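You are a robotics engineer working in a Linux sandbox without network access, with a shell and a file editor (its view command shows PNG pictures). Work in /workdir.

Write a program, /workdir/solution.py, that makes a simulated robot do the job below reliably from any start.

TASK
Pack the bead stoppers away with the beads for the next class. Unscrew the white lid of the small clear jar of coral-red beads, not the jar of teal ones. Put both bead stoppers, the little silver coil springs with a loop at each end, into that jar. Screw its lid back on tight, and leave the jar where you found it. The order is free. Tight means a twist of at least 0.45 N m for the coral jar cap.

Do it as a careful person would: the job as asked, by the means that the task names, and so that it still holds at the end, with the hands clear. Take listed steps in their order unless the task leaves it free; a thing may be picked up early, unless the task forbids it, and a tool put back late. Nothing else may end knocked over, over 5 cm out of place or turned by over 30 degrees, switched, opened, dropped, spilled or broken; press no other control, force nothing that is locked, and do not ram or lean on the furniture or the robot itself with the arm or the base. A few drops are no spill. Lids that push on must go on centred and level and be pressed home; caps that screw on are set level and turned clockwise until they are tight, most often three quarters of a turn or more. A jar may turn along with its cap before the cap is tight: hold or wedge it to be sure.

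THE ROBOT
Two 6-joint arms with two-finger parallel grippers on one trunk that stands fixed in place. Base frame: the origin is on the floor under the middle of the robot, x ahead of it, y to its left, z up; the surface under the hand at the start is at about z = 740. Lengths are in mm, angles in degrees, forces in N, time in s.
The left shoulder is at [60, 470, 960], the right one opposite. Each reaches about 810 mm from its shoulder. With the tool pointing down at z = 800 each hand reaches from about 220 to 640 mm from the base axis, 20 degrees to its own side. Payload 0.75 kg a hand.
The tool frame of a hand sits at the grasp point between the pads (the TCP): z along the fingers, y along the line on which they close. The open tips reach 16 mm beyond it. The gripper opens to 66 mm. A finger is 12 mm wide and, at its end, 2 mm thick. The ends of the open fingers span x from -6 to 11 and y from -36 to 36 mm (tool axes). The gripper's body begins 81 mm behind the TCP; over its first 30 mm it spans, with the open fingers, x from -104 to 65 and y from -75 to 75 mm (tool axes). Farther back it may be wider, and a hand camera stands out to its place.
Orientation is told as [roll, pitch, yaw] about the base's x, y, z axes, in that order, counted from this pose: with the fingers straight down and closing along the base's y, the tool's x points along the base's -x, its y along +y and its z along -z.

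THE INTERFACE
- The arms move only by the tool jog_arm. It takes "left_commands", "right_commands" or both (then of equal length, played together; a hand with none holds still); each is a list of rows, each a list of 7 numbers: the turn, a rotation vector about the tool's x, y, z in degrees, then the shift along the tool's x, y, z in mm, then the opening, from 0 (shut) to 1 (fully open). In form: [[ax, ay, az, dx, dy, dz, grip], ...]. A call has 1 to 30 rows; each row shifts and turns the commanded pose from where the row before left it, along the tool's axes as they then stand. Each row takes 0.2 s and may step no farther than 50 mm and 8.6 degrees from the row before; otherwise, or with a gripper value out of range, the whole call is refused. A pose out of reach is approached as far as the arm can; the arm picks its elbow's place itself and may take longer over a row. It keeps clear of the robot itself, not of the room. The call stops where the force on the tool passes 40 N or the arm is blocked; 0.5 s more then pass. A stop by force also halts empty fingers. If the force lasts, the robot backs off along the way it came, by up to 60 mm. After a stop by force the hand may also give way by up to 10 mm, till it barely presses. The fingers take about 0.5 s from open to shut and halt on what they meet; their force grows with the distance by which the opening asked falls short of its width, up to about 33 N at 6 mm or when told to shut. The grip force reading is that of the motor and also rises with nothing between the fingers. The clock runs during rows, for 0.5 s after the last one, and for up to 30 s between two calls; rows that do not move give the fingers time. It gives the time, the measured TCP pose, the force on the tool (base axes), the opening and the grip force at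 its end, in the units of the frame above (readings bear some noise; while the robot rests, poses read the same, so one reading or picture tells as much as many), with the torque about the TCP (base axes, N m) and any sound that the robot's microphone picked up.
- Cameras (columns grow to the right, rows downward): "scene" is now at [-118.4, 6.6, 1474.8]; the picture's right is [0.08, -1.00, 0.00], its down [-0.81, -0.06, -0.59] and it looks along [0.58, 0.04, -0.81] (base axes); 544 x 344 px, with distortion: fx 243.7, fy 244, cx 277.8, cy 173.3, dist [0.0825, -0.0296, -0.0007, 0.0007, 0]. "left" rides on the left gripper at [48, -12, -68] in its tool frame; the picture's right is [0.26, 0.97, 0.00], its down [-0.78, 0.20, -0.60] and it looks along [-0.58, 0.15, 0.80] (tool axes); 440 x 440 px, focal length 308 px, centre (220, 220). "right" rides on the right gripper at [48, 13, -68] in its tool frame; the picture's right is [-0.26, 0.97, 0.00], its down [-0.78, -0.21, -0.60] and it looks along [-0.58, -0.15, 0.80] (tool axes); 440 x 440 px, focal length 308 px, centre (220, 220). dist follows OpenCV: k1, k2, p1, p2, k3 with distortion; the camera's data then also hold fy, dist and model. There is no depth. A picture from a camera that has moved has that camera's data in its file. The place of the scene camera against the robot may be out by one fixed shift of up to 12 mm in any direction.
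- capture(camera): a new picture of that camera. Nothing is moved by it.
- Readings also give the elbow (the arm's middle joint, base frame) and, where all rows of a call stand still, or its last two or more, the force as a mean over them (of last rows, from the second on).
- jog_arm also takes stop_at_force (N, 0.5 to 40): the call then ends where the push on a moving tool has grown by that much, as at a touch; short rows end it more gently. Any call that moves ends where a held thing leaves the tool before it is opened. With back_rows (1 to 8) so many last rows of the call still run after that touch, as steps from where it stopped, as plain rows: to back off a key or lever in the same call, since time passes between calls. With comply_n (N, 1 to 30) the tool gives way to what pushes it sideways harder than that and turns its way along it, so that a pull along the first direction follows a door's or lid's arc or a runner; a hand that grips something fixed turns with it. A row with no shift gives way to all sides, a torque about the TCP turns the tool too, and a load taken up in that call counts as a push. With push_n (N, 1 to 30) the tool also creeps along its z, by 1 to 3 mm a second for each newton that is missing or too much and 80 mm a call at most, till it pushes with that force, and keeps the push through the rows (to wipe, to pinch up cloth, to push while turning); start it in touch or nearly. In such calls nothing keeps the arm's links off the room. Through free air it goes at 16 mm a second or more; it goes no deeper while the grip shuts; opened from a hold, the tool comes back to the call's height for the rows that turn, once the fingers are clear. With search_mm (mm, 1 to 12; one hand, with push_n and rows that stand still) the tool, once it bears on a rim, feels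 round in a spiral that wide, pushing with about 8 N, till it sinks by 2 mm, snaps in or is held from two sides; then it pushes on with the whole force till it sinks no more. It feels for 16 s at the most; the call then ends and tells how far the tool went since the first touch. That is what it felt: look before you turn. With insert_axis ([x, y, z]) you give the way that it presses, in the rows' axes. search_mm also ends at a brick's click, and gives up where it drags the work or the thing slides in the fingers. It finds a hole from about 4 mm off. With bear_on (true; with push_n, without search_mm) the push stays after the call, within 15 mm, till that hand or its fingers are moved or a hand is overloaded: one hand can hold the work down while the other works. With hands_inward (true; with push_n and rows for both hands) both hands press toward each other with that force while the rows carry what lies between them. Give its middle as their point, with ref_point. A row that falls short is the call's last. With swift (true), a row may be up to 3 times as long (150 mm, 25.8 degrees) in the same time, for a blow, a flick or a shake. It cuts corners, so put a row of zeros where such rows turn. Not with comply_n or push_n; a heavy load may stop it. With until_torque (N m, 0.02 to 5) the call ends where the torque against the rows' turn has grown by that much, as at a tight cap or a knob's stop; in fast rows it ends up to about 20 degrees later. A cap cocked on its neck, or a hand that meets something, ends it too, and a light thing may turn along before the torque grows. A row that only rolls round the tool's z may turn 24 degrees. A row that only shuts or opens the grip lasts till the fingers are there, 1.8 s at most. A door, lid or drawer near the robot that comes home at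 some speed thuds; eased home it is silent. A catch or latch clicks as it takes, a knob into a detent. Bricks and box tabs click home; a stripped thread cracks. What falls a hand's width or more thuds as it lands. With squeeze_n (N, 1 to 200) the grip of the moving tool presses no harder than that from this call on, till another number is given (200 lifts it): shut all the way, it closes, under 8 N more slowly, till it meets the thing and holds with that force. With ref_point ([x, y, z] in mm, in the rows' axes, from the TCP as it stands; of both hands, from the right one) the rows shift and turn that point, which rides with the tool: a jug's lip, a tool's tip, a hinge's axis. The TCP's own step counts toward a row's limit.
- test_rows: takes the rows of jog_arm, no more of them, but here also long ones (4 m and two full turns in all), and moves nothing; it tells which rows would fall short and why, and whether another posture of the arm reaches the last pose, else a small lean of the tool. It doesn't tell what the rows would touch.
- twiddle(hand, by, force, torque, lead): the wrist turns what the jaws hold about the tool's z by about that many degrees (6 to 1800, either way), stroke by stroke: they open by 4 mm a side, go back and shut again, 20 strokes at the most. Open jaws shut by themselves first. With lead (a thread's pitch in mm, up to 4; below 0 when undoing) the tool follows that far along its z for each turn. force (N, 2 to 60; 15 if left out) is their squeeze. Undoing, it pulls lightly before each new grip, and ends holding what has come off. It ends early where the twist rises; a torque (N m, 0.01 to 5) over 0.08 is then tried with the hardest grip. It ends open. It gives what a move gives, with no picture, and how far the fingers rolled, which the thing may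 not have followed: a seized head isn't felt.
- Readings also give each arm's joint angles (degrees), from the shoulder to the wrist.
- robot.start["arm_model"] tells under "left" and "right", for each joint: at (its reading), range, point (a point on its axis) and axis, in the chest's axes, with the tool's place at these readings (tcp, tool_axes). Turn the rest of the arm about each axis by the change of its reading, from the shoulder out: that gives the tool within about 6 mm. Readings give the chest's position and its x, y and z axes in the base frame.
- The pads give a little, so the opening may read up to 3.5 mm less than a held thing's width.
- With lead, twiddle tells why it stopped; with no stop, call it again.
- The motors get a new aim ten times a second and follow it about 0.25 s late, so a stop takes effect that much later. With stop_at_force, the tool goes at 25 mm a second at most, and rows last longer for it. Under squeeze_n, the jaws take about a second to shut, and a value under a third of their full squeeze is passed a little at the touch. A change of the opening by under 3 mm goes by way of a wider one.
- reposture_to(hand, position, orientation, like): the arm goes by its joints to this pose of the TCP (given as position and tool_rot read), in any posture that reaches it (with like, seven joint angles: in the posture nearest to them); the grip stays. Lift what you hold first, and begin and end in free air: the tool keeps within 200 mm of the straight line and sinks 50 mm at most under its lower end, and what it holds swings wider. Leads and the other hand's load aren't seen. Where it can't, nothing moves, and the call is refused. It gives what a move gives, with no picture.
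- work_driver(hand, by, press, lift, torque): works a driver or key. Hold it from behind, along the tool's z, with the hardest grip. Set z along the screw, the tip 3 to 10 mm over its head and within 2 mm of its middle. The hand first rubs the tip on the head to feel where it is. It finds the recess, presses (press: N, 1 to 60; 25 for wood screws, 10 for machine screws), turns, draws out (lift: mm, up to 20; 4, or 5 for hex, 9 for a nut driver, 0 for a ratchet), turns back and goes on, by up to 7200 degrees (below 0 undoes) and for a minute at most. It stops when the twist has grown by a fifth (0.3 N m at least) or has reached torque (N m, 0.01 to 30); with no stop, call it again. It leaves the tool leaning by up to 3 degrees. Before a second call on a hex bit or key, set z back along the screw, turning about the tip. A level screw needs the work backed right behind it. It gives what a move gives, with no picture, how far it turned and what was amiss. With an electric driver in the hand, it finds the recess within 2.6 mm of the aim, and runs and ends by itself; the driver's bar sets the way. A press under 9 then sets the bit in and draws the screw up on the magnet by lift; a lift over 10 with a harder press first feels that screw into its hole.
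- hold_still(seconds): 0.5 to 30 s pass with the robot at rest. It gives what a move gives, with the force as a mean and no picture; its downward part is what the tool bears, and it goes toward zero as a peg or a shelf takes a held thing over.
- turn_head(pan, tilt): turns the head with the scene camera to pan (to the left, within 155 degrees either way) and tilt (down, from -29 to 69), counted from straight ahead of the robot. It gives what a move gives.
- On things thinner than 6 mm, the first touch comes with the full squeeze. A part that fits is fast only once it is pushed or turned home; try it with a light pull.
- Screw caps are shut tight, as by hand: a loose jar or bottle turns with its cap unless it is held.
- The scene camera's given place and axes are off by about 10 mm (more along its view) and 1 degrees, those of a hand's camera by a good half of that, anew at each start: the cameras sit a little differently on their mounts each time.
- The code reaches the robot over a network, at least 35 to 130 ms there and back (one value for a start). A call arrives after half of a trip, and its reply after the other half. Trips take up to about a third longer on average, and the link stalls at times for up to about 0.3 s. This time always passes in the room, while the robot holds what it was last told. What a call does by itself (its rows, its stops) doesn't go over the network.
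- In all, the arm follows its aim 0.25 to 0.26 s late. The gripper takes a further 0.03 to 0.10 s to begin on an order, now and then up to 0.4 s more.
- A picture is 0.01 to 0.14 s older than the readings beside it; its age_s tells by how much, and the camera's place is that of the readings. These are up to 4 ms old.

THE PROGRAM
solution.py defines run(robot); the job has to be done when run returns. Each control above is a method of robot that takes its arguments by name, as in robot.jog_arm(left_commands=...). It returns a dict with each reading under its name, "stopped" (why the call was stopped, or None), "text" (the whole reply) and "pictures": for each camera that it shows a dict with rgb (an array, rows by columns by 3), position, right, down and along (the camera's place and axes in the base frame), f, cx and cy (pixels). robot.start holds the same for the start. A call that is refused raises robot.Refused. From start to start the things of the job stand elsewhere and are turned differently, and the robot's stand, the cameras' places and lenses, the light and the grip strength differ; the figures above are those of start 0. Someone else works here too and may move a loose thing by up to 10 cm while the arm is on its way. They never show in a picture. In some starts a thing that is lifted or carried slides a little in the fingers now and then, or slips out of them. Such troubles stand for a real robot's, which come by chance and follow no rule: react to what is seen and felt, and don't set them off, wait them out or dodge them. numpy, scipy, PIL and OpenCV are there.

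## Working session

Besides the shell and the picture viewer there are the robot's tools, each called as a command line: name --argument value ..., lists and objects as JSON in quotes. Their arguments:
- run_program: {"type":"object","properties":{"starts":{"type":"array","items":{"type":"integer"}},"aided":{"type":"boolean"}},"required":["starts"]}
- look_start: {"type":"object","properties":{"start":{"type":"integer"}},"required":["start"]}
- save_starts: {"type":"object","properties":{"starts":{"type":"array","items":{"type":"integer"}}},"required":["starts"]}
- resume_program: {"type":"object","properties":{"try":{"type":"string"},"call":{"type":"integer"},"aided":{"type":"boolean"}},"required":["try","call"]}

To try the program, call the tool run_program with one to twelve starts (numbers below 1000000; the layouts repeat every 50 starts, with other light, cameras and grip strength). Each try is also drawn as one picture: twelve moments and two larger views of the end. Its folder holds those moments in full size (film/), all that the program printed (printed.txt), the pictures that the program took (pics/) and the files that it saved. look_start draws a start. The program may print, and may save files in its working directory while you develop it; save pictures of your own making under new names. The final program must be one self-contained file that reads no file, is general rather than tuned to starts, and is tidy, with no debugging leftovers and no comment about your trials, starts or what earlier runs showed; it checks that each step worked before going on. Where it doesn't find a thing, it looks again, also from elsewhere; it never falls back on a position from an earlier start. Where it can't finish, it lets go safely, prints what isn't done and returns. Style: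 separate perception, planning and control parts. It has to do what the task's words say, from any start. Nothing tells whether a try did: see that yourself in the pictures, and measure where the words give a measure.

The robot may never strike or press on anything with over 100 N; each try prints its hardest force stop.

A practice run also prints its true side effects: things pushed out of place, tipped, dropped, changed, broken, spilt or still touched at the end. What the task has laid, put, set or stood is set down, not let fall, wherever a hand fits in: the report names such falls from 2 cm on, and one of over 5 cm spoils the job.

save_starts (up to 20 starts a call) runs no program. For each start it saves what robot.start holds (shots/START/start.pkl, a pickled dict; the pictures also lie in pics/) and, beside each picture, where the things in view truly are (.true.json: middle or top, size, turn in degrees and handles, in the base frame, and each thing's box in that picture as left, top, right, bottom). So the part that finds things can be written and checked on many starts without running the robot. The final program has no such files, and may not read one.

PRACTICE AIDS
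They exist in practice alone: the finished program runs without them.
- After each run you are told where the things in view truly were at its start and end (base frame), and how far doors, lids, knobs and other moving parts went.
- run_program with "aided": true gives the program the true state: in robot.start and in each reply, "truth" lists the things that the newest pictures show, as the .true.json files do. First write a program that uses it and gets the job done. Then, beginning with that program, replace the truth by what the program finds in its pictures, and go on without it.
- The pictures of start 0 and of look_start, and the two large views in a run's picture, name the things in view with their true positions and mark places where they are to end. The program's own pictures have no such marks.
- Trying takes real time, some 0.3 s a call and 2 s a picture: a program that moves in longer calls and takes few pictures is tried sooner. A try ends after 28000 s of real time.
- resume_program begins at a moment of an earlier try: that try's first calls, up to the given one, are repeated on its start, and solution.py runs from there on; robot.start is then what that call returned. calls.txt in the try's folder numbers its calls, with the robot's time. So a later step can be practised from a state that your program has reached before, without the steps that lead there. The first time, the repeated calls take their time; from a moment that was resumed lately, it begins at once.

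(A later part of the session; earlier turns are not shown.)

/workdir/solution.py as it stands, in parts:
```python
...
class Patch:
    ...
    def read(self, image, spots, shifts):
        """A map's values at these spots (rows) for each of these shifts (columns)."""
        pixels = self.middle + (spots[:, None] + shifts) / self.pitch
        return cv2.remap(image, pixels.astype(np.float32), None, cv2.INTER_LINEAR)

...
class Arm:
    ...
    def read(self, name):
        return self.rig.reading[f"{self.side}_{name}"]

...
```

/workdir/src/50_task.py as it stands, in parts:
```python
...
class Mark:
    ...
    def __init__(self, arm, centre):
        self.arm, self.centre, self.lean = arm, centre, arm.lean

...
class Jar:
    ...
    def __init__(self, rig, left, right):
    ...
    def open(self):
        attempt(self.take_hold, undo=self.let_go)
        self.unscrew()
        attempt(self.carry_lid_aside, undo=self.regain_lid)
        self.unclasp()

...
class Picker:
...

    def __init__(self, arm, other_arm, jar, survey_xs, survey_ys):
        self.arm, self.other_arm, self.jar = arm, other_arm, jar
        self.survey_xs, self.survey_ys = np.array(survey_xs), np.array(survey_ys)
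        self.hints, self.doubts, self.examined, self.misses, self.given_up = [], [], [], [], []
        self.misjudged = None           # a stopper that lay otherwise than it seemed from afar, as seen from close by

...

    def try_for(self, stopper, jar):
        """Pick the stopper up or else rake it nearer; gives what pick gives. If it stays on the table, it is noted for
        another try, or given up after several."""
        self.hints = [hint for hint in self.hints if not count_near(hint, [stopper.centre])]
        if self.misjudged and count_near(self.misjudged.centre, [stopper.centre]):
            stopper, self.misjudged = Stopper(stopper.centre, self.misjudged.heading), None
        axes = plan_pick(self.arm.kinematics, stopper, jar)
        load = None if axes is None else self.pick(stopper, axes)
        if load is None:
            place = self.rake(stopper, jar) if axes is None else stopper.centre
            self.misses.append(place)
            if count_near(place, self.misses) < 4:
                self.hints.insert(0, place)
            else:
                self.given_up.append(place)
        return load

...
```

```bash
cd /workdir && python3 - <<'EOF'
import re
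new=open('src/50_task.py').read()
old=open('src_v15/50_task.py').read()
def seg(s):
    a=s.index("    def __init__(self, arm, other_arm, jar, survey_xs, survey_ys):")
    b=s.index("    def try_for(self, stopper, jar):")
    return a,b
a,b=seg(new); c,d=seg(old)
new=new[:a]+old[c:d]+new[b:]
open('src/50_task.py','w').write(new)
EOF
diff -r src_v15 src; ./build.sh src/50_task.py; cp solution.py final_v16.py; rm -rf src_v16; cp -r src src_v16; md5sum solution.py; wc -l solution.py; awk 'length>120{print FILENAME": "FNR}' solution.py; python3 -m pyflakes solution.py 2>&1 | head; python3 -c "import ast;ast.parse(open('solution.py').read());print('ok')"
```

```text
diff -r src_v15/30_planning.py src/30_planning.py
16c16
< TRAVEL_Z = LID_Z + 45.0                         # at this height a hand passes over the jar
---
> TRAVEL_Z = LID_Z + 55.0                         # at this height a hand passes over the jar, even if it sags
76c76
<         pose = pose.shifted(ray * max(TRAVEL_Z - 10 - pose.p[2], 0.0) / ray[2])
---
>         pose = pose.shifted(ray * max(TRAVEL_Z - pose.p[2], 0.0) / ray[2])
151c151
<     for course in sorted(inward + np.arange(-100, 101, 20), key=awkwardness):
---
>     for course in sorted(inward + np.arange(-120, 121, 10), key=awkwardness):
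155c155
<         if near_table_edge or np.linalg.norm((way[-1] - jar)[:2]) < 95:
---
>         if near_table_edge or np.linalg.norm((way[-1] - jar)[:2]) < 80:
159c159,160
<             if axes is not None and has_room([Pose.placing(COIL_IN_HAND, point, axes) for point in way], hand, jar, 12):
---
>             poses = [] if axes is None else [Pose.placing(COIL_IN_HAND, point, axes) for point in way]
>             if poses and has_room(poses, hand, jar, 12) and reaches(kinematics, poses[-1], stretch=0.97):
diff -r src_v15/40_control.py src/40_control.py
230a231,240
>     def descend(self, target, within, step):
>         """Settle at a target below the hand; tells whether it got down there. What holds it up is not taken for sag."""
>         sag = self.sag
>         self.settle(target, within, step, tries=2)
>         if self.pose.p[2] > target.p[2] + 7:
>             self.sag = self.sag_when_sure = sag
>             return False
>         self.settle(target, within, step, tries=2)
>         return True
> 
diff -r src_v15/50_task.py src/50_task.py
564c564
<         stopper as last seen, or None if it is gone or lies another way."""
---
>         stopper as last seen, or None if it is gone, lies another way or can't be got at."""
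575c575,576
<         self.come_down(pick_pose(stopper, axes))
---
>         if not self.come_down(pick_pose(stopper, axes)):
>             return None
590,592c591,593
<             self.come_down(pick_pose(stopper, axes).shifted(-RAKE_RUN_UP * direction))
<             arm.wipe((RAKE_RUN_UP + RAKE_LENGTH) * direction)
<             place = place + RAKE_LENGTH * direction
---
>             if self.come_down(pick_pose(stopper, axes).shifted(-RAKE_RUN_UP * direction)):
>                 arm.wipe((RAKE_RUN_UP + RAKE_LENGTH) * direction)
>                 place = place + RAKE_LENGTH * direction
602c603,605
<         self.arm.settle(stand_off(pick_pose(stopper, axes), distance), within, step=max(12, distance / 3), tries=4)
---
>         """The stopper as seen from that far short of it; None if it doesn't show or the hand doesn't get there."""
>         if not self.arm.descend(stand_off(pick_pose(stopper, axes), distance), within, step=max(12, distance / 3)):
>             return None
606,607c609,611
<         """Set the fingertips on the table at that pose."""
<         self.arm.settle(stand_off(pose, HOVER), 1.4, step=8, tries=4)
---
>         """Set the fingertips on the table at that pose; tells whether the way was free."""
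>         if not self.arm.descend(stand_off(pose, HOVER), 1.4, step=8):
>             return False
609a614
>         return True
1923 solution.py
404b183056d2899691df3665b90dc439  solution.py
1923 solution.py
python3.13: No module named pyflakes
ok
```

run_program --starts '[301,306,308,314,316,320,324,325,333,339,343,347]'

```text
start 301: the program ran to its end; ended at 306 s after 181 calls; force stops 0; side effects: none; picture: runs/075_start301/film.png
truly, at the start (base frame, mm): coral bead jar middle [350.0, -200.0, 836.0], turned -90.0 degrees; spring bead stopper middle [369.0, 124.0, 745.0], turned 14.0 degrees; spring bead stopper middle [443.0, 79.0, 745.0], turned 34.0 degrees; coral jar cap middle [350.0, -200.0, 869.0], turned -90.0 degrees; acrylic block middle [350.0, -200.0, 770.0], turned -90.0 degrees; oval resin pendant middle [530.0, -220.0, 742.0], turned -90.0 degrees; silver band ring middle [500.0, 0.0, 742.0], turned -90.0 degrees; silver signet ring middle [500.0, -40.0, 744.0], turned -90.0 degrees; round resin pendant middle [530.0, -160.0, 742.0], turned -90.0 degrees; repair dish middle [540.0, 110.0, 752.0], turned -90.0 degrees; hand mirror middle [585.0, -365.0, 746.0], turned 0.0 degrees; silver bangle middle [570.0, -20.0, 743.0], turned -90.0 degrees; bead dish middle [515.0, 260.0, 757.0], turned -90.0 degrees
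truly, at the end (base frame, mm): coral bead jar middle [345.0, -201.0, 836.0], turned -92.0 degrees; spring bead stopper middle [342.0, -205.0, 834.0], turned -67.0 degrees; spring bead stopper middle [350.0, -202.0, 838.0], turned -54.0 degrees; coral jar cap middle [345.0, -201.0, 869.0], turned -18.0 degrees; acrylic block middle [350.0, -200.0, 770.0], turned -90.0 degrees; oval resin pendant middle [530.0, -220.0, 742.0], turned -90.0 degrees; round resin pendant middle [530.0, -160.0, 742.0], turned -90.0 degrees; silver bangle middle [570.0, -20.0, 743.0], turned -90.0 degrees; repair dish middle [540.0, 110.0, 752.0], turned -90.0 degrees; hand mirror middle [585.0, -365.0, 746.0], turned 0.0 degrees
truly, parts that move: bead scale tare button slides from 0 (shut) to 2 (open) mm: -0 at the start, -0 to -0 on the way, -0 at the end; cleaner start key slides from 0 (shut) to 2 (open) mm: -0 at the start, -0 to -0 on the way, -0 at the end; turntable key slides from 0 (shut) to 2 (open) mm: -0 at the start, -0 to -0 on the way, -0 at the end; lamp timer key slides from 0 (shut) to 2 (open) mm: -0 at the start, -0 to -0 on the way, -0 at the end; lamp tray slides from 0 (shut) to 100 (open) mm: 0 at the start, 0 to 0 on the way, 0 at the end; 50 dollar key slides from 0 (shut) to 2 (open) mm: -0 at the start, -0 to -0 on the way, -0 at the end; reader OK key slides from 0 (shut) to 2 (open) mm: -0 at the start, -0 to -0 on the way, -0 at the end; cleaner lid turns from 0 (shut) to 100 (open) degrees: -0 at the start, -0 to -0 on the way, -0 at the end
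Both stoppers are in the jar and its lid is tight.

start 306: the program ran to its end; ended at 298 s after 181 calls; force stops 0; side effects: none; picture: runs/075_start306/film.png
truly, at the start (base frame, mm): coral bead jar middle [400.0, -200.0, 836.0], turned -90.0 degrees; spring bead stopper middle [305.0, -9.0, 745.0], turned 21.0 degrees; spring bead stopper middle [416.0, 97.0, 745.0], turned 84.0 degrees; coral jar cap middle [400.0, -200.0, 869.0], turned -90.0 degrees; acrylic block middle [400.0, -200.0, 770.0], turned -90.0 degrees; silver band ring middle [550.0, 0.0, 742.0], turned -90.0 degrees; silver signet ring middle [550.0, -40.0, 744.0], turned -90.0 degrees; repair dish middle [590.0, 110.0, 752.0], turned -90.0 degrees
truly, at the end (base frame, mm): coral bead jar middle [403.0, -198.0, 836.0], turned -89.0 degrees; spring bead stopper middle [399.0, -204.0, 839.0], turned -81.0 degrees; spring bead stopper middle [418.0, -194.0, 837.0], turned 116.0 degrees; coral jar cap middle [403.0, -198.0, 869.0], turned -25.0 degrees; acrylic block middle [400.0, -200.0, 770.0], turned -90.0 degrees; oval resin pendant middle [580.0, -220.0, 742.0], turned -90.0 degrees; round resin pendant middle [580.0, -160.0, 742.0], turned -90.0 degrees; tool drawer middle [454.0, 42.0, 637.0], slid to 0.0 (shut 0.0, open 340.0); silver bangle middle [620.0, -20.0, 743.0], turned -90.0 degrees; repair dish middle [590.0, 110.0, 752.0], turned -90.0 degrees; hand mirror middle [635.0, -365.0, 746.0], turned 0.0 degrees; cleaner start key middle [714.0, 44.0, 783.0], slid to -0.0 (shut 0.0, open 2.0); bead dish middle [565.0, 260.0, 757.0], turned -90.0 degrees; packing drawer middle [454.0, -487.0, 637.0], slid to 0.0 (shut 0.0, open 340.0)
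truly, parts that move: tool drawer slides from 0 (shut) to 340 (open) mm: 0 at the start, 0 to 0 on the way, 0 at the end; cleaner start key slides from 0 (shut) to 2 (open) mm: -0 at the start, -0 to -0 on the way, -0 at the end; packing drawer slides from 0 (shut) to 340 (open) mm: 0 at the start, 0 to 0 on the way, 0 at the end; lamp timer key slides from 0 (shut) to 2 (open) mm: -0 at the start, -0 to -0 on the way, -0 at the end; lamp tray slides from 0 (shut) to 100 (open) mm: 0 at the start, 0 to 0 on the way, 0 at the end; turntable key slides from 0 (shut) to 2 (open) mm: -0 at the start, -0 to -0 on the way, -0 at the end
Both stoppers are in the jar and its lid is tight.

start 308: the program ran to its end; ended at 356 s after 210 calls; force stops 0; side effects: none; picture: runs/075_start308/film.png
truly, at the start (base frame, mm): coral bead jar middle [450.0, -200.0, 836.0], turned -90.0 degrees; spring bead stopper middle [368.0, 5.0, 745.0], turned -148.0 degrees; spring bead stopper middle [539.0, 114.0, 745.0], turned -126.0 degrees; coral jar cap middle [450.0, -200.0, 869.0], turned -90.0 degrees; acrylic block middle [450.0, -200.0, 770.0], turned -90.0 degrees
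truly, at the end (base frame, mm): coral bead jar middle [451.0, -200.0, 836.0], turned -88.0 degrees; spring bead stopper middle [458.0, -201.0, 838.0], turned 93.0 degrees; spring bead stopper middle [440.0, -202.0, 839.0], turned -124.0 degrees; coral jar cap middle [451.0, -200.0, 869.0], turned -30.0 degrees; acrylic block middle [450.0, -200.0, 770.0], turned -90.0 degrees; oval resin pendant middle [630.0, -220.0, 742.0], turned -90.0 degrees; round resin pendant middle [630.0, -160.0, 742.0], turned -90.0 degrees; silver signet ring middle [600.0, -40.0, 744.0], turned -90.0 degrees; silver band ring middle [600.0, 0.0, 742.0], turned -90.0 degrees; tool drawer middle [504.0, 42.0, 637.0], slid to 0.0 (shut 0.0, open 340.0); silver bangle middle [670.0, -20.0, 743.0], turned -90.0 degrees; repair dish middle [640.0, 110.0, 752.0], turned -90.0 degrees; hand mirror middle [685.0, -365.0, 746.0], turned 0.0 degrees; cleaner start key middle [764.0, 44.0, 783.0], slid to -0.0 (shut 0.0, open 2.0); lamp timer key middle [860.0, -210.0, 826.0], slid to -0.0 (shut 0.0, open 2.0); packing drawer middle [504.0, -487.0, 637.0], slid to 0.0 (shut 0.0, open 340.0)
truly, parts that move: tool drawer slides from 0 (shut) to 340 (open) mm: 0 at the start, 0 to 0 on the way, 0 at the end; cleaner start key slides from 0 (shut) to 2 (open) mm: -0 at the start, -0 to -0 on the way, -0 at the end; packing drawer slides from 0 (shut) to 340 (open) mm: 0 at the start, 0 to 0 on the way, 0 at the end; lamp timer key slides from 0 (shut) to 2 (open) mm: -0 at the start, -0 to -0 on the way, -0 at the end; lamp tray slides from 0 (shut) to 100 (open) mm: 0 at the start, 0 to 0 on the way, 0 at the end; turntable key slides from 0 (shut) to 2 (open) mm: -0 at the start, -0 to -0 on the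 way, -0 at the end
Both stoppers are in the jar and its lid is tight.

start 314: the program ran to its end; ended at 350 s after 212 calls; force stops 0; side effects: none; picture: runs/075_start314/film.png
truly, at the start (base frame, mm): coral bead jar middle [450.0, -200.0, 836.0], turned -90.0 degrees; spring bead stopper middle [407.0, -23.0, 745.0], turned -98.0 degrees; spring bead stopper middle [529.0, 54.0, 745.0], turned 67.0 degrees; coral jar cap middle [450.0, -200.0, 869.0], turned -90.0 degrees; acrylic block middle [450.0, -200.0, 770.0], turned -90.0 degrees; oval resin pendant middle [630.0, -220.0, 742.0], turned -90.0 degrees; round resin pendant middle [630.0, -160.0, 742.0], turned -90.0 degrees; silver band ring middle [600.0, 0.0, 742.0], turned -90.0 degrees
truly, at the end (base frame, mm): coral bead jar middle [452.0, -199.0, 836.0], turned -86.0 degrees; spring bead stopper middle [438.0, -207.0, 835.0], turned -79.0 degrees; spring bead stopper middle [455.0, -204.0, 839.0], turned 134.0 degrees; coral jar cap middle [452.0, -199.0, 869.0], turned -27.0 degrees; acrylic block middle [450.0, -200.0, 770.0], turned -90.0 degrees; silver signet ring middle [600.0, -40.0, 744.0], turned -90.0 degrees; silver band ring middle [600.0, 0.0, 742.0], turned -90.0 degrees; oval resin pendant middle [630.0, -220.0, 742.0], turned -90.0 degrees; round resin pendant middle [630.0, -160.0, 742.0], turned -90.0 degrees; tool drawer middle [504.0, 42.0, 637.0], slid to 0.0 (shut 0.0, open 340.0); silver bangle middle [670.0, -20.0, 743.0], turned -90.0 degrees; repair dish middle [640.0, 110.0, 752.0], turned -90.0 degrees; hand mirror middle [685.0, -365.0, 746.0], turned 0.0 degrees; cleaner start key middle [764.0, 44.0, 783.0], slid to -0.0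 (shut 0.0, open 2.0); lamp timer key middle [860.0, -210.0, 826.0], slid to -0.0 (shut 0.0, open 2.0); bead dish middle [615.0, 260.0, 757.0], turned -90.0 degrees
truly, parts that move: packing drawer slides from 0 (shut) to 340 (open) mm: 0 at the start, 0 to 0 on the way, 0 at the end; tool drawer slides from 0 (shut) to 340 (open) mm: 0 at the start, 0 to 0 on the way, 0 at the end; cleaner start key slides from 0 (shut) to 2 (open) mm: -0 at the start, -0 to -0 on the way, -0 at the end; lamp timer key slides from 0 (shut) to 2 (open) mm: -0 at the start, -0 to -0 on the way, -0 at the end; lamp tray slides from 0 (shut) to 100 (open) mm: 0 at the start, 0 to 0 on the way, 0 at the end; bead scale tare button slides from 0 (shut) to 2 (open) mm: -0 at the start, -0 to -0 on the way, -0 at the end; turntable key slides from 0 (shut) to 2 (open) mm: -0 at the start, -0 to -0 on the way, -0 at the end
Both stoppers are in the jar and its lid is tight.

start 316: the program ran to its end; ended at 371 s after 225 calls; force stops 0; side effects: none; picture: runs/075_start316/film.png
truly, at the start (base frame, mm): coral bead jar middle [450.0, -200.0, 836.0], turned -90.0 degrees; spring bead stopper middle [453.0, 12.0, 745.0], turned -72.0 degrees; spring bead stopper middle [504.0, 85.0, 745.0], turned -5.0 degrees; coral jar cap middle [450.0, -200.0, 869.0], turned -90.0 degrees; acrylic block middle [450.0, -200.0, 770.0], turned -90.0 degrees; oval resin pendant middle [630.0, -220.0, 742.0], turned -90.0 degrees; round resin pendant middle [630.0, -160.0, 742.0], turned -90.0 degrees; silver signet ring middle [600.0, -40.0, 744.0], turned -90.0 degrees
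truly, at the end (base frame, mm): coral bead jar middle [451.0, -200.0, 836.0], turned -89.0 degrees; spring bead stopper middle [456.0, -197.0, 840.0], turned -51.0 degrees; spring bead stopper middle [450.0, -205.0, 834.0], turned -64.0 degrees; coral jar cap middle [451.0, -200.0, 869.0], turned -27.0 degrees; acrylic block middle [450.0, -200.0, 770.0], turned -90.0 degrees; silver signet ring middle [600.0, -40.0, 744.0], turned -90.0 degrees; silver band ring middle [600.0, 0.0, 742.0], turned -90.0 degrees; oval resin pendant middle [630.0, -220.0, 742.0], turned -90.0 degrees; round resin pendant middle [630.0, -160.0, 742.0], turned -90.0 degrees; tool drawer middle [504.0, 42.0, 637.0], slid to 0.0 (shut 0.0, open 340.0); silver bangle middle [670.0, -20.0, 743.0], turned -90.0 degrees; repair dish middle [640.0, 110.0, 752.0], turned -90.0 degrees; hand mirror middle [685.0, -365.0, 746.0], turned 0.0 degrees; cleaner start key middle [764.0, 44.0, 783.0], slid to -0.0 (shut 0.0, open 2.0); lamp timer key middle [860.0, -210.0, 826.0], slid to -0.0 (shut 0.0, open 2.0); packing drawer middle [504.0, -487.0, 637.0], slid to 0.0 (shut 0.0, open 340.0)
truly, parts that move: packing drawer slides from 0 (shut) to 340 (open) mm: 0 at the start, 0 to 0 on the way, 0 at the end; tool drawer slides from 0 (shut) to 340 (open) mm: 0 at the start, 0 to 0 on the way, 0 at the end; lamp timer key slides from 0 (shut) to 2 (open) mm: -0 at the start, -0 to -0 on the way, -0 at the end; cleaner start key slides from 0 (shut) to 2 (open) mm: -0 at the start, -0 to -0 on the way, -0 at the end; lamp tray slides from 0 (shut) to 100 (open) mm: 0 at the start, 0 to 0 on the way, 0 at the end; turntable key slides from 0 (shut) to 2 (open) mm: -0 at the start, -0 to -0 on the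 way, -0 at the end
Both stoppers are in the jar and its lid is tight.

start 320: the program ran to its end; ended at 324 s after 194 calls; force stops 0; side effects: none; picture: runs/075_start320/film.png
truly, at the start (base frame, mm): coral bead jar middle [400.0, -200.0, 836.0], turned -90.0 degrees; spring bead stopper middle [272.0, 18.0, 745.0], turned 107.0 degrees; spring bead stopper middle [430.0, -4.0, 745.0], turned -28.0 degrees; coral jar cap middle [400.0, -200.0, 869.0], turned -90.0 degrees; acrylic block middle [400.0, -200.0, 770.0], turned -90.0 degrees; silver band ring middle [550.0, 0.0, 742.0], turned -90.0 degrees; silver signet ring middle [550.0, -40.0, 744.0], turned -90.0 degrees; oval resin pendant middle [580.0, -220.0, 742.0], turned -90.0 degrees; round resin pendant middle [580.0, -160.0, 742.0], turned -90.0 degrees; repair dish middle [590.0, 110.0, 752.0], turned -90.0 degrees
truly, at the end (base frame, mm): coral bead jar middle [399.0, -201.0, 836.0], turned -89.0 degrees; spring bead stopper middle [403.0, -204.0, 839.0], turned 130.0 degrees; spring bead stopper middle [389.0, -211.0, 833.0], turned -60.0 degrees; coral jar cap middle [399.0, -201.0, 869.0], turned -18.0 degrees; acrylic block middle [400.0, -200.0, 770.0], turned -90.0 degrees; oval resin pendant middle [580.0, -220.0, 742.0], turned -90.0 degrees; round resin pendant middle [580.0, -160.0, 742.0], turned -90.0 degrees; tool drawer middle [454.0, 42.0, 637.0], slid to 0.0 (shut 0.0, open 340.0); silver bangle middle [620.0, -20.0, 743.0], turned -90.0 degrees; repair dish middle [590.0, 110.0, 752.0], turned -90.0 degrees; hand mirror middle [635.0, -365.0, 746.0], turned 0.0 degrees; packing drawer middle [454.0, -487.0, 637.0], slid to 0.0 (shut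 0.0, open 340.0)
truly, parts that move: tool drawer slides from 0 (shut) to 340 (open) mm: 0 at the start, 0 to 0 on the way, 0 at the end; cleaner start key slides from 0 (shut) to 2 (open) mm: -0 at the start, -0 to -0 on the way, -0 at the end; packing drawer slides from 0 (shut) to 340 (open) mm: 0 at the start, 0 to 0 on the way, 0 at the end; bead scale tare button slides from 0 (shut) to 2 (open) mm: -0 at the start, -0 to -0 on the way, -0 at the end; lamp timer key slides from 0 (shut) to 2 (open) mm: -0 at the start, -0 to -0 on the way, -0 at the end; lamp tray slides from 0 (shut) to 100 (open) mm: 0 at the start, 0 to 0 on the way, 0 at the end; turntable plate turns from 0 (shut) to 360 (open) degrees: -0 at the start, -0 to -0 on the way, -0 at the end; turntable key slides from 0 (shut) to 2 (open) mm: -0 at the start, -0 to -0 on the way, -0 at the end
Both stoppers are in the jar and its lid is tight.

start 324: the program ran to its end; ended at 305 s after 183 calls; force stops 0; side effects: none; picture: runs/075_start324/film.png
truly, at the start (base frame, mm): coral bead jar middle [350.0, -200.0, 836.0], turned -90.0 degrees; spring bead stopper middle [350.0, 87.0, 745.0], turned 55.0 degrees; spring bead stopper middle [387.0, 14.0, 745.0], turned -6.0 degrees; coral jar cap middle [350.0, -200.0, 869.0], turned -90.0 degrees; acrylic block middle [350.0, -200.0, 770.0], turned -90.0 degrees; silver band ring middle [500.0, 0.0, 742.0], turned -90.0 degrees; silver signet ring middle [500.0, -40.0, 744.0], turned -90.0 degrees; repair dish middle [540.0, 110.0, 752.0], turned -90.0 degrees; silver bangle middle [570.0, -20.0, 743.0], turned -90.0 degrees; oval resin pendant middle [530.0, -220.0, 742.0], turned -90.0 degrees; round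 resin pendant middle [530.0, -160.0, 742.0], turned -90.0 degrees; bead dish middle [515.0, 260.0, 757.0], turned -90.0 degrees
truly, at the end (base frame, mm): coral bead jar middle [350.0, -201.0, 836.0], turned -91.0 degrees; spring bead stopper middle [350.0, -204.0, 836.0], turned 102.0 degrees; spring bead stopper middle [337.0, -208.0, 834.0], turned -69.0 degrees; coral jar cap middle [350.0, -201.0, 869.0], turned -23.0 degrees; acrylic block middle [350.0, -200.0, 770.0], turned -90.0 degrees; oval resin pendant middle [530.0, -220.0, 742.0], turned -90.0 degrees; round resin pendant middle [530.0, -160.0, 742.0], turned -90.0 degrees; silver bangle middle [570.0, -20.0, 743.0], turned -90.0 degrees; repair dish middle [540.0, 110.0, 752.0], turned -90.0 degrees; hand mirror middle [585.0, -365.0, 746.0], turned 0.0 degrees; bead dish middle [515.0, 260.0, 757.0], turned -90.0 degrees
truly, parts that move: bead scale tare button slides from 0 (shut) to 2 (open) mm: -0 at the start, -0 to -0 on the way, -0 at the end; cleaner start key slides from 0 (shut) to 2 (open) mm: -0 at the start, -0 to -0 on the way, -0 at the end; lamp timer key slides from 0 (shut) to 2 (open) mm: -0 at the start, -0 to -0 on the way, -0 at the end; lamp tray slides from 0 (shut) to 100 (open) mm: 0 at the start, 0 to 0 on the way, 0 at the end; turntable plate turns from 0 (shut) to 360 (open) degrees: -0 at the start, -0 to -0 on the way, -0 at the end; turntable key slides from 0 (shut) to 2 (open) mm: -0 at the start, -0 to -0 on the way, -0 at the end; cleaner lid turns from 0 (shut) to 100 (open) degrees: -0 at the start, -0 to -0 on the way, -0 at the end
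Both stoppers are in the jar and its lid is tight.

start 325: the program ran to its end; ended at 309 s after 193 calls; force stops 0; side effects: none; picture: runs/075_start325/film.png
truly, at the start (base frame, mm): coral bead jar middle [400.0, -200.0, 836.0], turned -90.0 degrees; spring bead stopper middle [385.0, 59.0, 745.0], turned 47.0 degrees; spring bead stopper middle [477.0, 103.0, 745.0], turned -97.0 degrees; coral jar cap middle [400.0, -200.0, 869.0], turned -90.0 degrees; acrylic block middle [400.0, -200.0, 770.0], turned -90.0 degrees; oval resin pendant middle [580.0, -220.0, 742.0], turned -90.0 degrees; round resin pendant middle [580.0, -160.0, 742.0], turned -90.0 degrees; silver signet ring middle [550.0, -40.0, 744.0], turned -90.0 degrees; silver band ring middle [550.0, 0.0, 742.0], turned -90.0 degrees; repair dish middle [590.0, 110.0, 752.0], turned -90.0 degrees
truly, at the end (base frame, mm): coral bead jar middle [400.0, -201.0, 836.0], turned -90.0 degrees; spring bead stopper middle [405.0, -204.0, 839.0], turned 133.0 degrees; spring bead stopper middle [389.0, -210.0, 833.0], turned -65.0 degrees; coral jar cap middle [400.0, -201.0, 869.0], turned -29.0 degrees; acrylic block middle [400.0, -200.0, 770.0], turned -90.0 degrees; oval resin pendant middle [580.0, -220.0, 742.0], turned -90.0 degrees; round resin pendant middle [580.0, -160.0, 742.0], turned -90.0 degrees; tool drawer middle [454.0, 42.0, 637.0], slid to 0.0 (shut 0.0, open 340.0); silver bangle middle [620.0, -20.0, 743.0], turned -90.0 degrees; repair dish middle [590.0, 110.0, 752.0], turned -90.0 degrees; hand mirror middle [635.0, -365.0, 746.0], turned 0.0 degrees; packing drawer middle [454.0, -487.0, 637.0], slid to 0.0 (shut 0.0, open 340.0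)
truly, parts that move: packing drawer slides from 0 (shut) to 340 (open) mm: 0 at the start, 0 to 0 on the way, 0 at the end; turntable key slides from 0 (shut) to 2 (open) mm: -0 at the start, -0 to -0 on the way, -0 at the end; tool drawer slides from 0 (shut) to 340 (open) mm: 0 at the start, 0 to 0 on the way, 0 at the end; cleaner start key slides from 0 (shut) to 2 (open) mm: -0 at the start, -0 to -0 on the way, -0 at the end; lamp timer key slides from 0 (shut) to 2 (open) mm: -0 at the start, -0 to -0 on the way, -0 at the end; lamp tray slides from 0 (shut) to 100 (open) mm: 0 at the start, 0 to 0 on the way, 0 at the end; bead scale tare button slides from 0 (shut) to 2 (open) mm: -0 at the start, -0 to -0 on the way, -0 at the end
Both stoppers are in the jar and its lid is tight.

start 333: the program ran to its end; ended at 410 s after 246 calls; force stops 0; side effects: none; picture: runs/075_start333/film.png
truly, at the start (base frame, mm): coral bead jar middle [450.0, -200.0, 836.0], turned -90.0 degrees; spring bead stopper middle [356.0, 129.0, 745.0], turned -10.0 degrees; spring bead stopper middle [524.0, 49.0, 745.0], turned 39.0 degrees; coral jar cap middle [450.0, -200.0, 869.0], turned -90.0 degrees; acrylic block middle [450.0, -200.0, 770.0], turned -90.0 degrees; silver band ring middle [600.0, 0.0, 742.0], turned -90.0 degrees
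truly, at the end (base frame, mm): coral bead jar middle [451.0, -199.0, 836.0], turned -86.0 degrees; spring bead stopper middle [457.0, -194.0, 839.0], turned -35.0 degrees; spring bead stopper middle [449.0, -205.0, 838.0], turned -73.0 degrees; coral jar cap middle [451.0, -199.0, 869.0], turned -23.0 degrees; acrylic block middle [450.0, -200.0, 770.0], turned -90.0 degrees; silver signet ring middle [600.0, -40.0, 744.0], turned -90.0 degrees; oval resin pendant middle [630.0, -220.0, 742.0], turned -90.0 degrees; silver band ring middle [600.0, 0.0, 742.0], turned -90.0 degrees; round resin pendant middle [630.0, -160.0, 742.0], turned -90.0 degrees; tool drawer middle [504.0, 42.0, 637.0], slid to 0.0 (shut 0.0, open 340.0); silver bangle middle [670.0, -20.0, 743.0], turned -90.0 degrees; repair dish middle [640.0, 110.0, 752.0], turned -90.0 degrees; hand mirror middle [685.0, -365.0, 746.0], turned 0.0 degrees; cleaner start key middle [764.0, 44.0, 783.0], slid to -0.0 (shut 0.0, open 2.0); lamp timer key middle [860.0, -210.0, 826.0], slid to -0.0 (shut 0.0, open 2.0); packing drawer middle [504.0, -487.0, 637.0], slid to 0.0 (shut 0.0, open 340.0)
truly, parts that move: tool drawer slides from 0 (shut) to 340 (open) mm: 0 at the start, 0 to 0 on the way, 0 at the end; cleaner start key slides from 0 (shut) to 2 (open) mm: -0 at the start, -0 to -0 on the way, -0 at the end; packing drawer slides from 0 (shut) to 340 (open) mm: 0 at the start, 0 to 0 on the way, 0 at the end; lamp timer key slides from 0 (shut) to 2 (open) mm: -0 at the start, -0 to -0 on the way, -0 at the end; lamp tray slides from 0 (shut) to 100 (open) mm: 0 at the start, 0 to 0 on the way, 0 at the end; bead scale tare button slides from 0 (shut) to 2 (open) mm: -0 at the start, -0 to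 -0 on the way, -0 at the end; turntable key slides from 0 (shut) to 2 (open) mm: -0 at the start, -0 to -0 on the way, -0 at the end
Both stoppers are in the jar and its lid is tight.

start 339: the program ran to its end; ended at 307 s after 185 calls; force stops 0; side effects: none; picture: runs/075_start339/film.png
truly, at the start (base frame, mm): coral bead jar middle [350.0, -200.0, 836.0], turned -90.0 degrees; spring bead stopper middle [357.0, 103.0, 745.0], turned 91.0 degrees; spring bead stopper middle [410.0, 42.0, 745.0], turned 97.0 degrees; coral jar cap middle [350.0, -200.0, 869.0], turned -90.0 degrees; acrylic block middle [350.0, -200.0, 770.0], turned -90.0 degrees; silver band ring middle [500.0, 0.0, 742.0], turned -90.0 degrees; silver signet ring middle [500.0, -40.0, 744.0], turned -90.0 degrees; repair dish middle [540.0, 110.0, 752.0], turned -90.0 degrees; silver bangle middle [570.0, -20.0, 743.0], turned -90.0 degrees; round resin pendant middle [530.0, -160.0, 742.0], turned -90.0 degrees
truly, at the end (base frame, mm): coral bead jar middle [351.0, -201.0, 836.0], turned -93.0 degrees; spring bead stopper middle [352.0, -191.0, 837.0], turned -89.0 degrees; spring bead stopper middle [347.0, -208.0, 841.0], turned -1.0 degrees; coral jar cap middle [351.0, -201.0, 869.0], turned -31.0 degrees; acrylic block middle [350.0, -200.0, 770.0], turned -90.0 degrees; oval resin pendant middle [530.0, -220.0, 742.0], turned -90.0 degrees; round resin pendant middle [530.0, -160.0, 742.0], turned -90.0 degrees; silver bangle middle [570.0, -20.0, 743.0], turned -90.0 degrees; repair dish middle [540.0, 110.0, 752.0], turned -90.0 degrees; hand mirror middle [585.0, -365.0, 746.0], turned 0.0 degrees; bead dish middle [515.0, 260.0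, 757.0], turned -90.0 degrees
truly, parts that move: cleaner start key slides from 0 (shut) to 2 (open) mm: -0 at the start, -0 to -0 on the way, -0 at the end; lamp timer key slides from 0 (shut) to 2 (open) mm: -0 at the start, -0 to -0 on the way, -0 at the end; lamp tray slides from 0 (shut) to 100 (open) mm: 0 at the start, 0 to 0 on the way, 0 at the end; reader OK key slides from 0 (shut) to 2 (open) mm: -0 at the start, -0 to -0 on the way, -0 at the end; turntable key slides from 0 (shut) to 2 (open) mm: -0 at the start, -0 to -0 on the way, -0 at the end
Both stoppers are in the jar and its lid is tight.

start 343: the program ran to its end; ended at 310 s after 183 calls; force stops 0; side effects: none; picture: runs/075_start343/film.png
truly, at the start (base frame, mm): coral bead jar middle [350.0, -200.0, 836.0], turned -90.0 degrees; spring bead stopper middle [239.0, 15.0, 745.0], turned 23.0 degrees; spring bead stopper middle [396.0, 98.0, 745.0], turned 12.0 degrees; coral jar cap middle [350.0, -200.0, 869.0], turned -90.0 degrees; acrylic block middle [350.0, -200.0, 770.0], turned -90.0 degrees; silver band ring middle [500.0, 0.0, 742.0], turned -90.0 degrees; silver signet ring middle [500.0, -40.0, 744.0], turned -90.0 degrees; oval resin pendant middle [530.0, -220.0, 742.0], turned -90.0 degrees; round resin pendant middle [530.0, -160.0, 742.0], turned -90.0 degrees; repair dish middle [540.0, 110.0, 752.0], turned -90.0 degrees; silver bangle middle [570.0, -20.0, 743.0], turned -90.0 degrees; hand mirror middle [585.0, -365.0, 746.0], turned 0.0 degrees
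truly, at the end (base frame, mm): coral bead jar middle [350.0, -200.0, 836.0], turned -91.0 degrees; spring bead stopper middle [364.0, -199.0, 837.0], turned 106.0 degrees; coral jar cap middle [350.0, -200.0, 869.0], turned -28.0 degrees; acrylic block middle [350.0, -200.0, 770.0], turned -90.0 degrees; oval resin pendant middle [530.0, -220.0, 742.0], turned -90.0 degrees; round resin pendant middle [530.0, -160.0, 742.0], turned -90.0 degrees; silver bangle middle [570.0, -20.0, 743.0], turned -90.0 degrees; repair dish middle [540.0, 110.0, 752.0], turned -90.0 degrees; hand mirror middle [585.0, -365.0, 746.0], turned 0.0 degrees; cleaner start key middle [664.0, 44.0, 783.0], slid to -0.0 (shut 0.0, open 2.0); bead dish middle [515.0, 260.0, 757.0], turned -90.0 degrees
truly, parts that move: cleaner start key slides from 0 (shut) to 2 (open) mm: -0 at the start, -0 to -0 on the way, -0 at the end; lamp timer key slides from 0 (shut) to 2 (open) mm: -0 at the start, -0 to -0 on the way, -0 at the end; lamp tray slides from 0 (shut) to 100 (open) mm: 0 at the start, 0 to 0 on the way, 0 at the end; turntable key slides from 0 (shut) to 2 (open) mm: -0 at the start, -0 to -0 on the way, -0 at the end; bead scale tare button slides from 0 (shut) to 2 (open) mm: -0 at the start, -0 to -0 on the way, -0 at the end
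Both stoppers are in the jar and its lid is tight.

start 347: the program ran to its end; ended at 296 s after 185 calls; force stops 0; side effects: none; picture: runs/075_start347/film.png
truly, at the start (base frame, mm): coral bead jar middle [400.0, -200.0, 836.0], turned -90.0 degrees; spring bead stopper middle [416.0, -16.0, 745.0], turned -143.0 degrees; spring bead stopper middle [483.0, 74.0, 745.0], turned -82.0 degrees; coral jar cap middle [400.0, -200.0, 869.0], turned -90.0 degrees; acrylic block middle [400.0, -200.0, 770.0], turned -90.0 degrees; silver band ring middle [550.0, 0.0, 742.0], turned -90.0 degrees; silver signet ring middle [550.0, -40.0, 744.0], turned -90.0 degrees; oval resin pendant middle [580.0, -220.0, 742.0], turned -90.0 degrees; repair dish middle [590.0, 110.0, 752.0], turned -90.0 degrees; round resin pendant middle [580.0, -160.0, 742.0], turned -90.0 degrees
truly, at the end (base frame, mm): coral bead jar middle [401.0, -199.0, 836.0], turned -91.0 degrees; spring bead stopper middle [395.0, -207.0, 840.0], turned 172.0 degrees; spring bead stopper middle [395.0, -195.0, 833.0], turned 152.0 degrees; coral jar cap middle [401.0, -199.0, 869.0], turned -23.0 degrees; acrylic block middle [400.0, -200.0, 770.0], turned -90.0 degrees; oval resin pendant middle [580.0, -220.0, 742.0], turned -90.0 degrees; round resin pendant middle [580.0, -160.0, 742.0], turned -90.0 degrees; tool drawer middle [454.0, 42.0, 637.0], slid to 0.0 (shut 0.0, open 340.0); silver bangle middle [620.0, -20.0, 743.0], turned -90.0 degrees; repair dish middle [590.0, 110.0, 752.0], turned -90.0 degrees; hand mirror middle [635.0, -365.0, 746.0], turned 0.0 degrees; packing drawer middle [454.0, -487.0, 637.0], slid to 0.0 (shut 0.0, open 340.0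); bead dish middle [565.0, 260.0, 757.0], turned -90.0 degrees
truly, parts that move: tool drawer slides from 0 (shut) to 340 (open) mm: 0 at the start, 0 to 0 on the way, 0 at the end; cleaner start key slides from 0 (shut) to 2 (open) mm: -0 at the start, -0 to -0 on the way, -0 at the end; packing drawer slides from 0 (shut) to 340 (open) mm: 0 at the start, 0 to 0 on the way, 0 at the end; lamp timer key slides from 0 (shut) to 2 (open) mm: -0 at the start, -0 to -0 on the way, -0 at the end; lamp tray slides from 0 (shut) to 100 (open) mm: 0 at the start, 0 to 0 on the way, 0 at the end; turntable key slides from 0 (shut) to 2 (open) mm: -0 at the start, -0 to -0 on the way, -0 at the end; bead scale tare button slides from 0 (shut) to 2 (open) mm: -0 at the start, -0 to -0 on the way, -0 at the end; 10 dollar key slides from 0 (shut) to 2 (open) mm: -0 at the start, -0 to -0 on the way, -0 at the end
Both stoppers are in the jar and its lid is tight.
```

View /workdir/runs/075_start343/film.png

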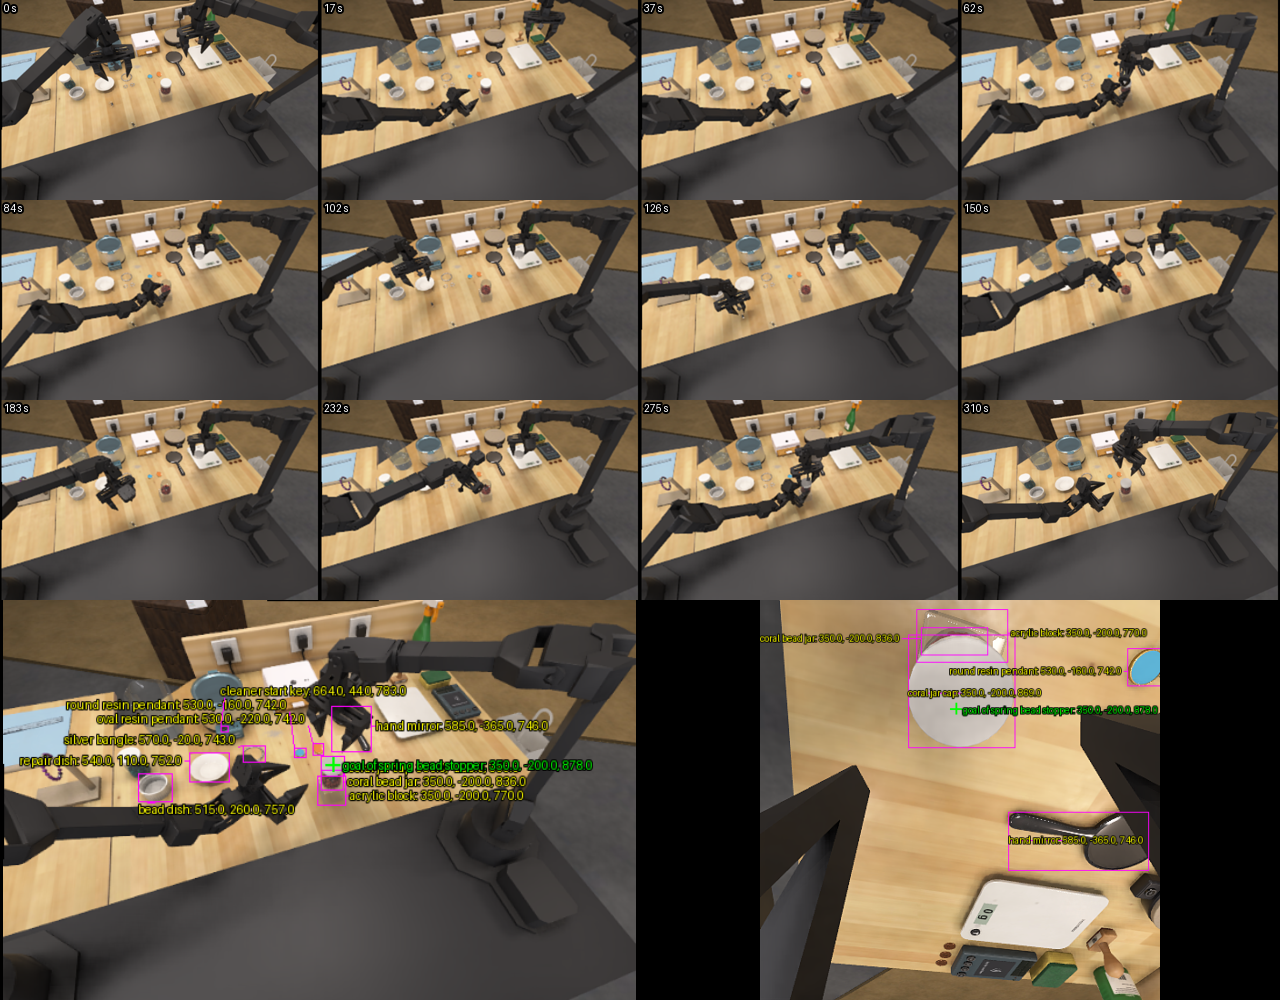

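```bash
cd /workdir; for d in runs/075_start*; do echo -n "$d $(grep -c reposture_to $d/calls.txt) "; ls $d/pics/*.png | wc -l; done; ls runs/075_start343/pics/*.png | tr '\n' ' '; cat dev/sheet.py
```

```text
runs/075_start301 4 43
runs/075_start306 4 43
runs/075_start308 4 49
runs/075_start314 4 50
runs/075_start316 4 50
runs/075_start320 4 44
runs/075_start324 4 44
runs/075_start325 4 43
runs/075_start333 5 53
runs/075_start339 4 44
runs/075_start343 4 44
runs/075_start347 4 43
runs/075_start343/pics/000_left.png runs/075_start343/pics/000_right.png runs/075_start343/pics/000_scene.png runs/075_start343/pics/003_left.png runs/075_start343/pics/004_scene.png runs/075_start343/pics/008_left.png runs/075_start343/pics/012_left.png runs/075_start343/pics/013_left.png runs/075_start343/pics/018_left.png runs/075_start343/pics/020_left.png runs/075_start343/pics/026_left.png runs/075_start343/pics/027_left.png runs/075_start343/pics/029_left.png runs/075_start343/pics/036_left.png runs/075_start343/pics/039_left.png runs/075_start343/pics/040_left.png runs/075_start343/pics/042_right.png runs/075_start343/pics/046_right.png runs/075_start343/pics/051_right.png runs/075_start343/pics/058_left.png runs/075_start343/pics/067_left.png runs/075_start343/pics/070_left.png runs/075_start343/pics/075_left.png runs/075_start343/pics/080_left.png runs/075_start343/pics/084_left.png runs/075_start343/pics/088_left.png runs/075_start343/pics/090_left.png runs/075_start343/pics/109_left.png runs/075_start343/pics/121_left.png runs/075_start343/pics/123_left.png runs/075_start343/pics/127_left.png runs/075_start343/pics/131_left.png runs/075_start343/pics/134_left.png runs/075_start343/pics/147_left.png runs/075_start343/pics/159_left.png runs/075_start343/pics/161_left.png runs/075_start343/pics/169_left.png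 runs/075_start343/pics/175_left.png runs/075_start343/pics/178_right.png runs/075_start343/pics/181_left.png runs/075_start343/pics/183_left.png runs/075_start343/pics/184_right.png runs/075_start343/pics/193_left.png runs/075_start343/pics/212_right.png import sys, glob, os, cv2, numpy as np
d, lo, hi, cols, size = sys.argv[1], int(sys.argv[2]), int(sys.argv[3]), int(sys.argv[4]), int(sys.argv[5])
ims=[]
for f in sorted(glob.glob(d+'/pics/*.png')):
    n=int(os.path.basename(f).split('_')[0])
    if lo<=n<=hi:
        im=cv2.resize(cv2.imread(f),(size,size),interpolation=cv2.INTER_AREA)
        cv2.putText(im,os.path.basename(f)[:-4],(3,14),0,0.5,(255,0,0),2); ims.append(im)
while len(ims)%cols: ims.append(np.zeros_like(ims[0]))
cv2.imwrite(sys.argv[6] if len(sys.argv)>6 else '/workdir/pics/m.png', np.vstack([np.hstack(ims[i:i+cols]) for i in range(0,len(ims),cols)]))
```

```bash
cd /workdir && python3 - <<'EOF'
import cv2, numpy as np
d='runs/075_start343/pics/'
ims=[cv2.imread(d+f'{n:03d}_left.png') for n in (67,109,121,147,159,161)]
for im,n in zip(ims,(67,109,121,147,159,161)): cv2.putText(im,str(n),(3,20),0,0.7,(255,0,0),2)
cv2.imwrite('pics/a.png',np.vstack([np.hstack(ims[:3]),np.hstack(ims[3:])]))
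EOF
python3 dev/sheet.py runs/075_start333 55 260 10 150 pics/b.png
```

```text
(no output)
```

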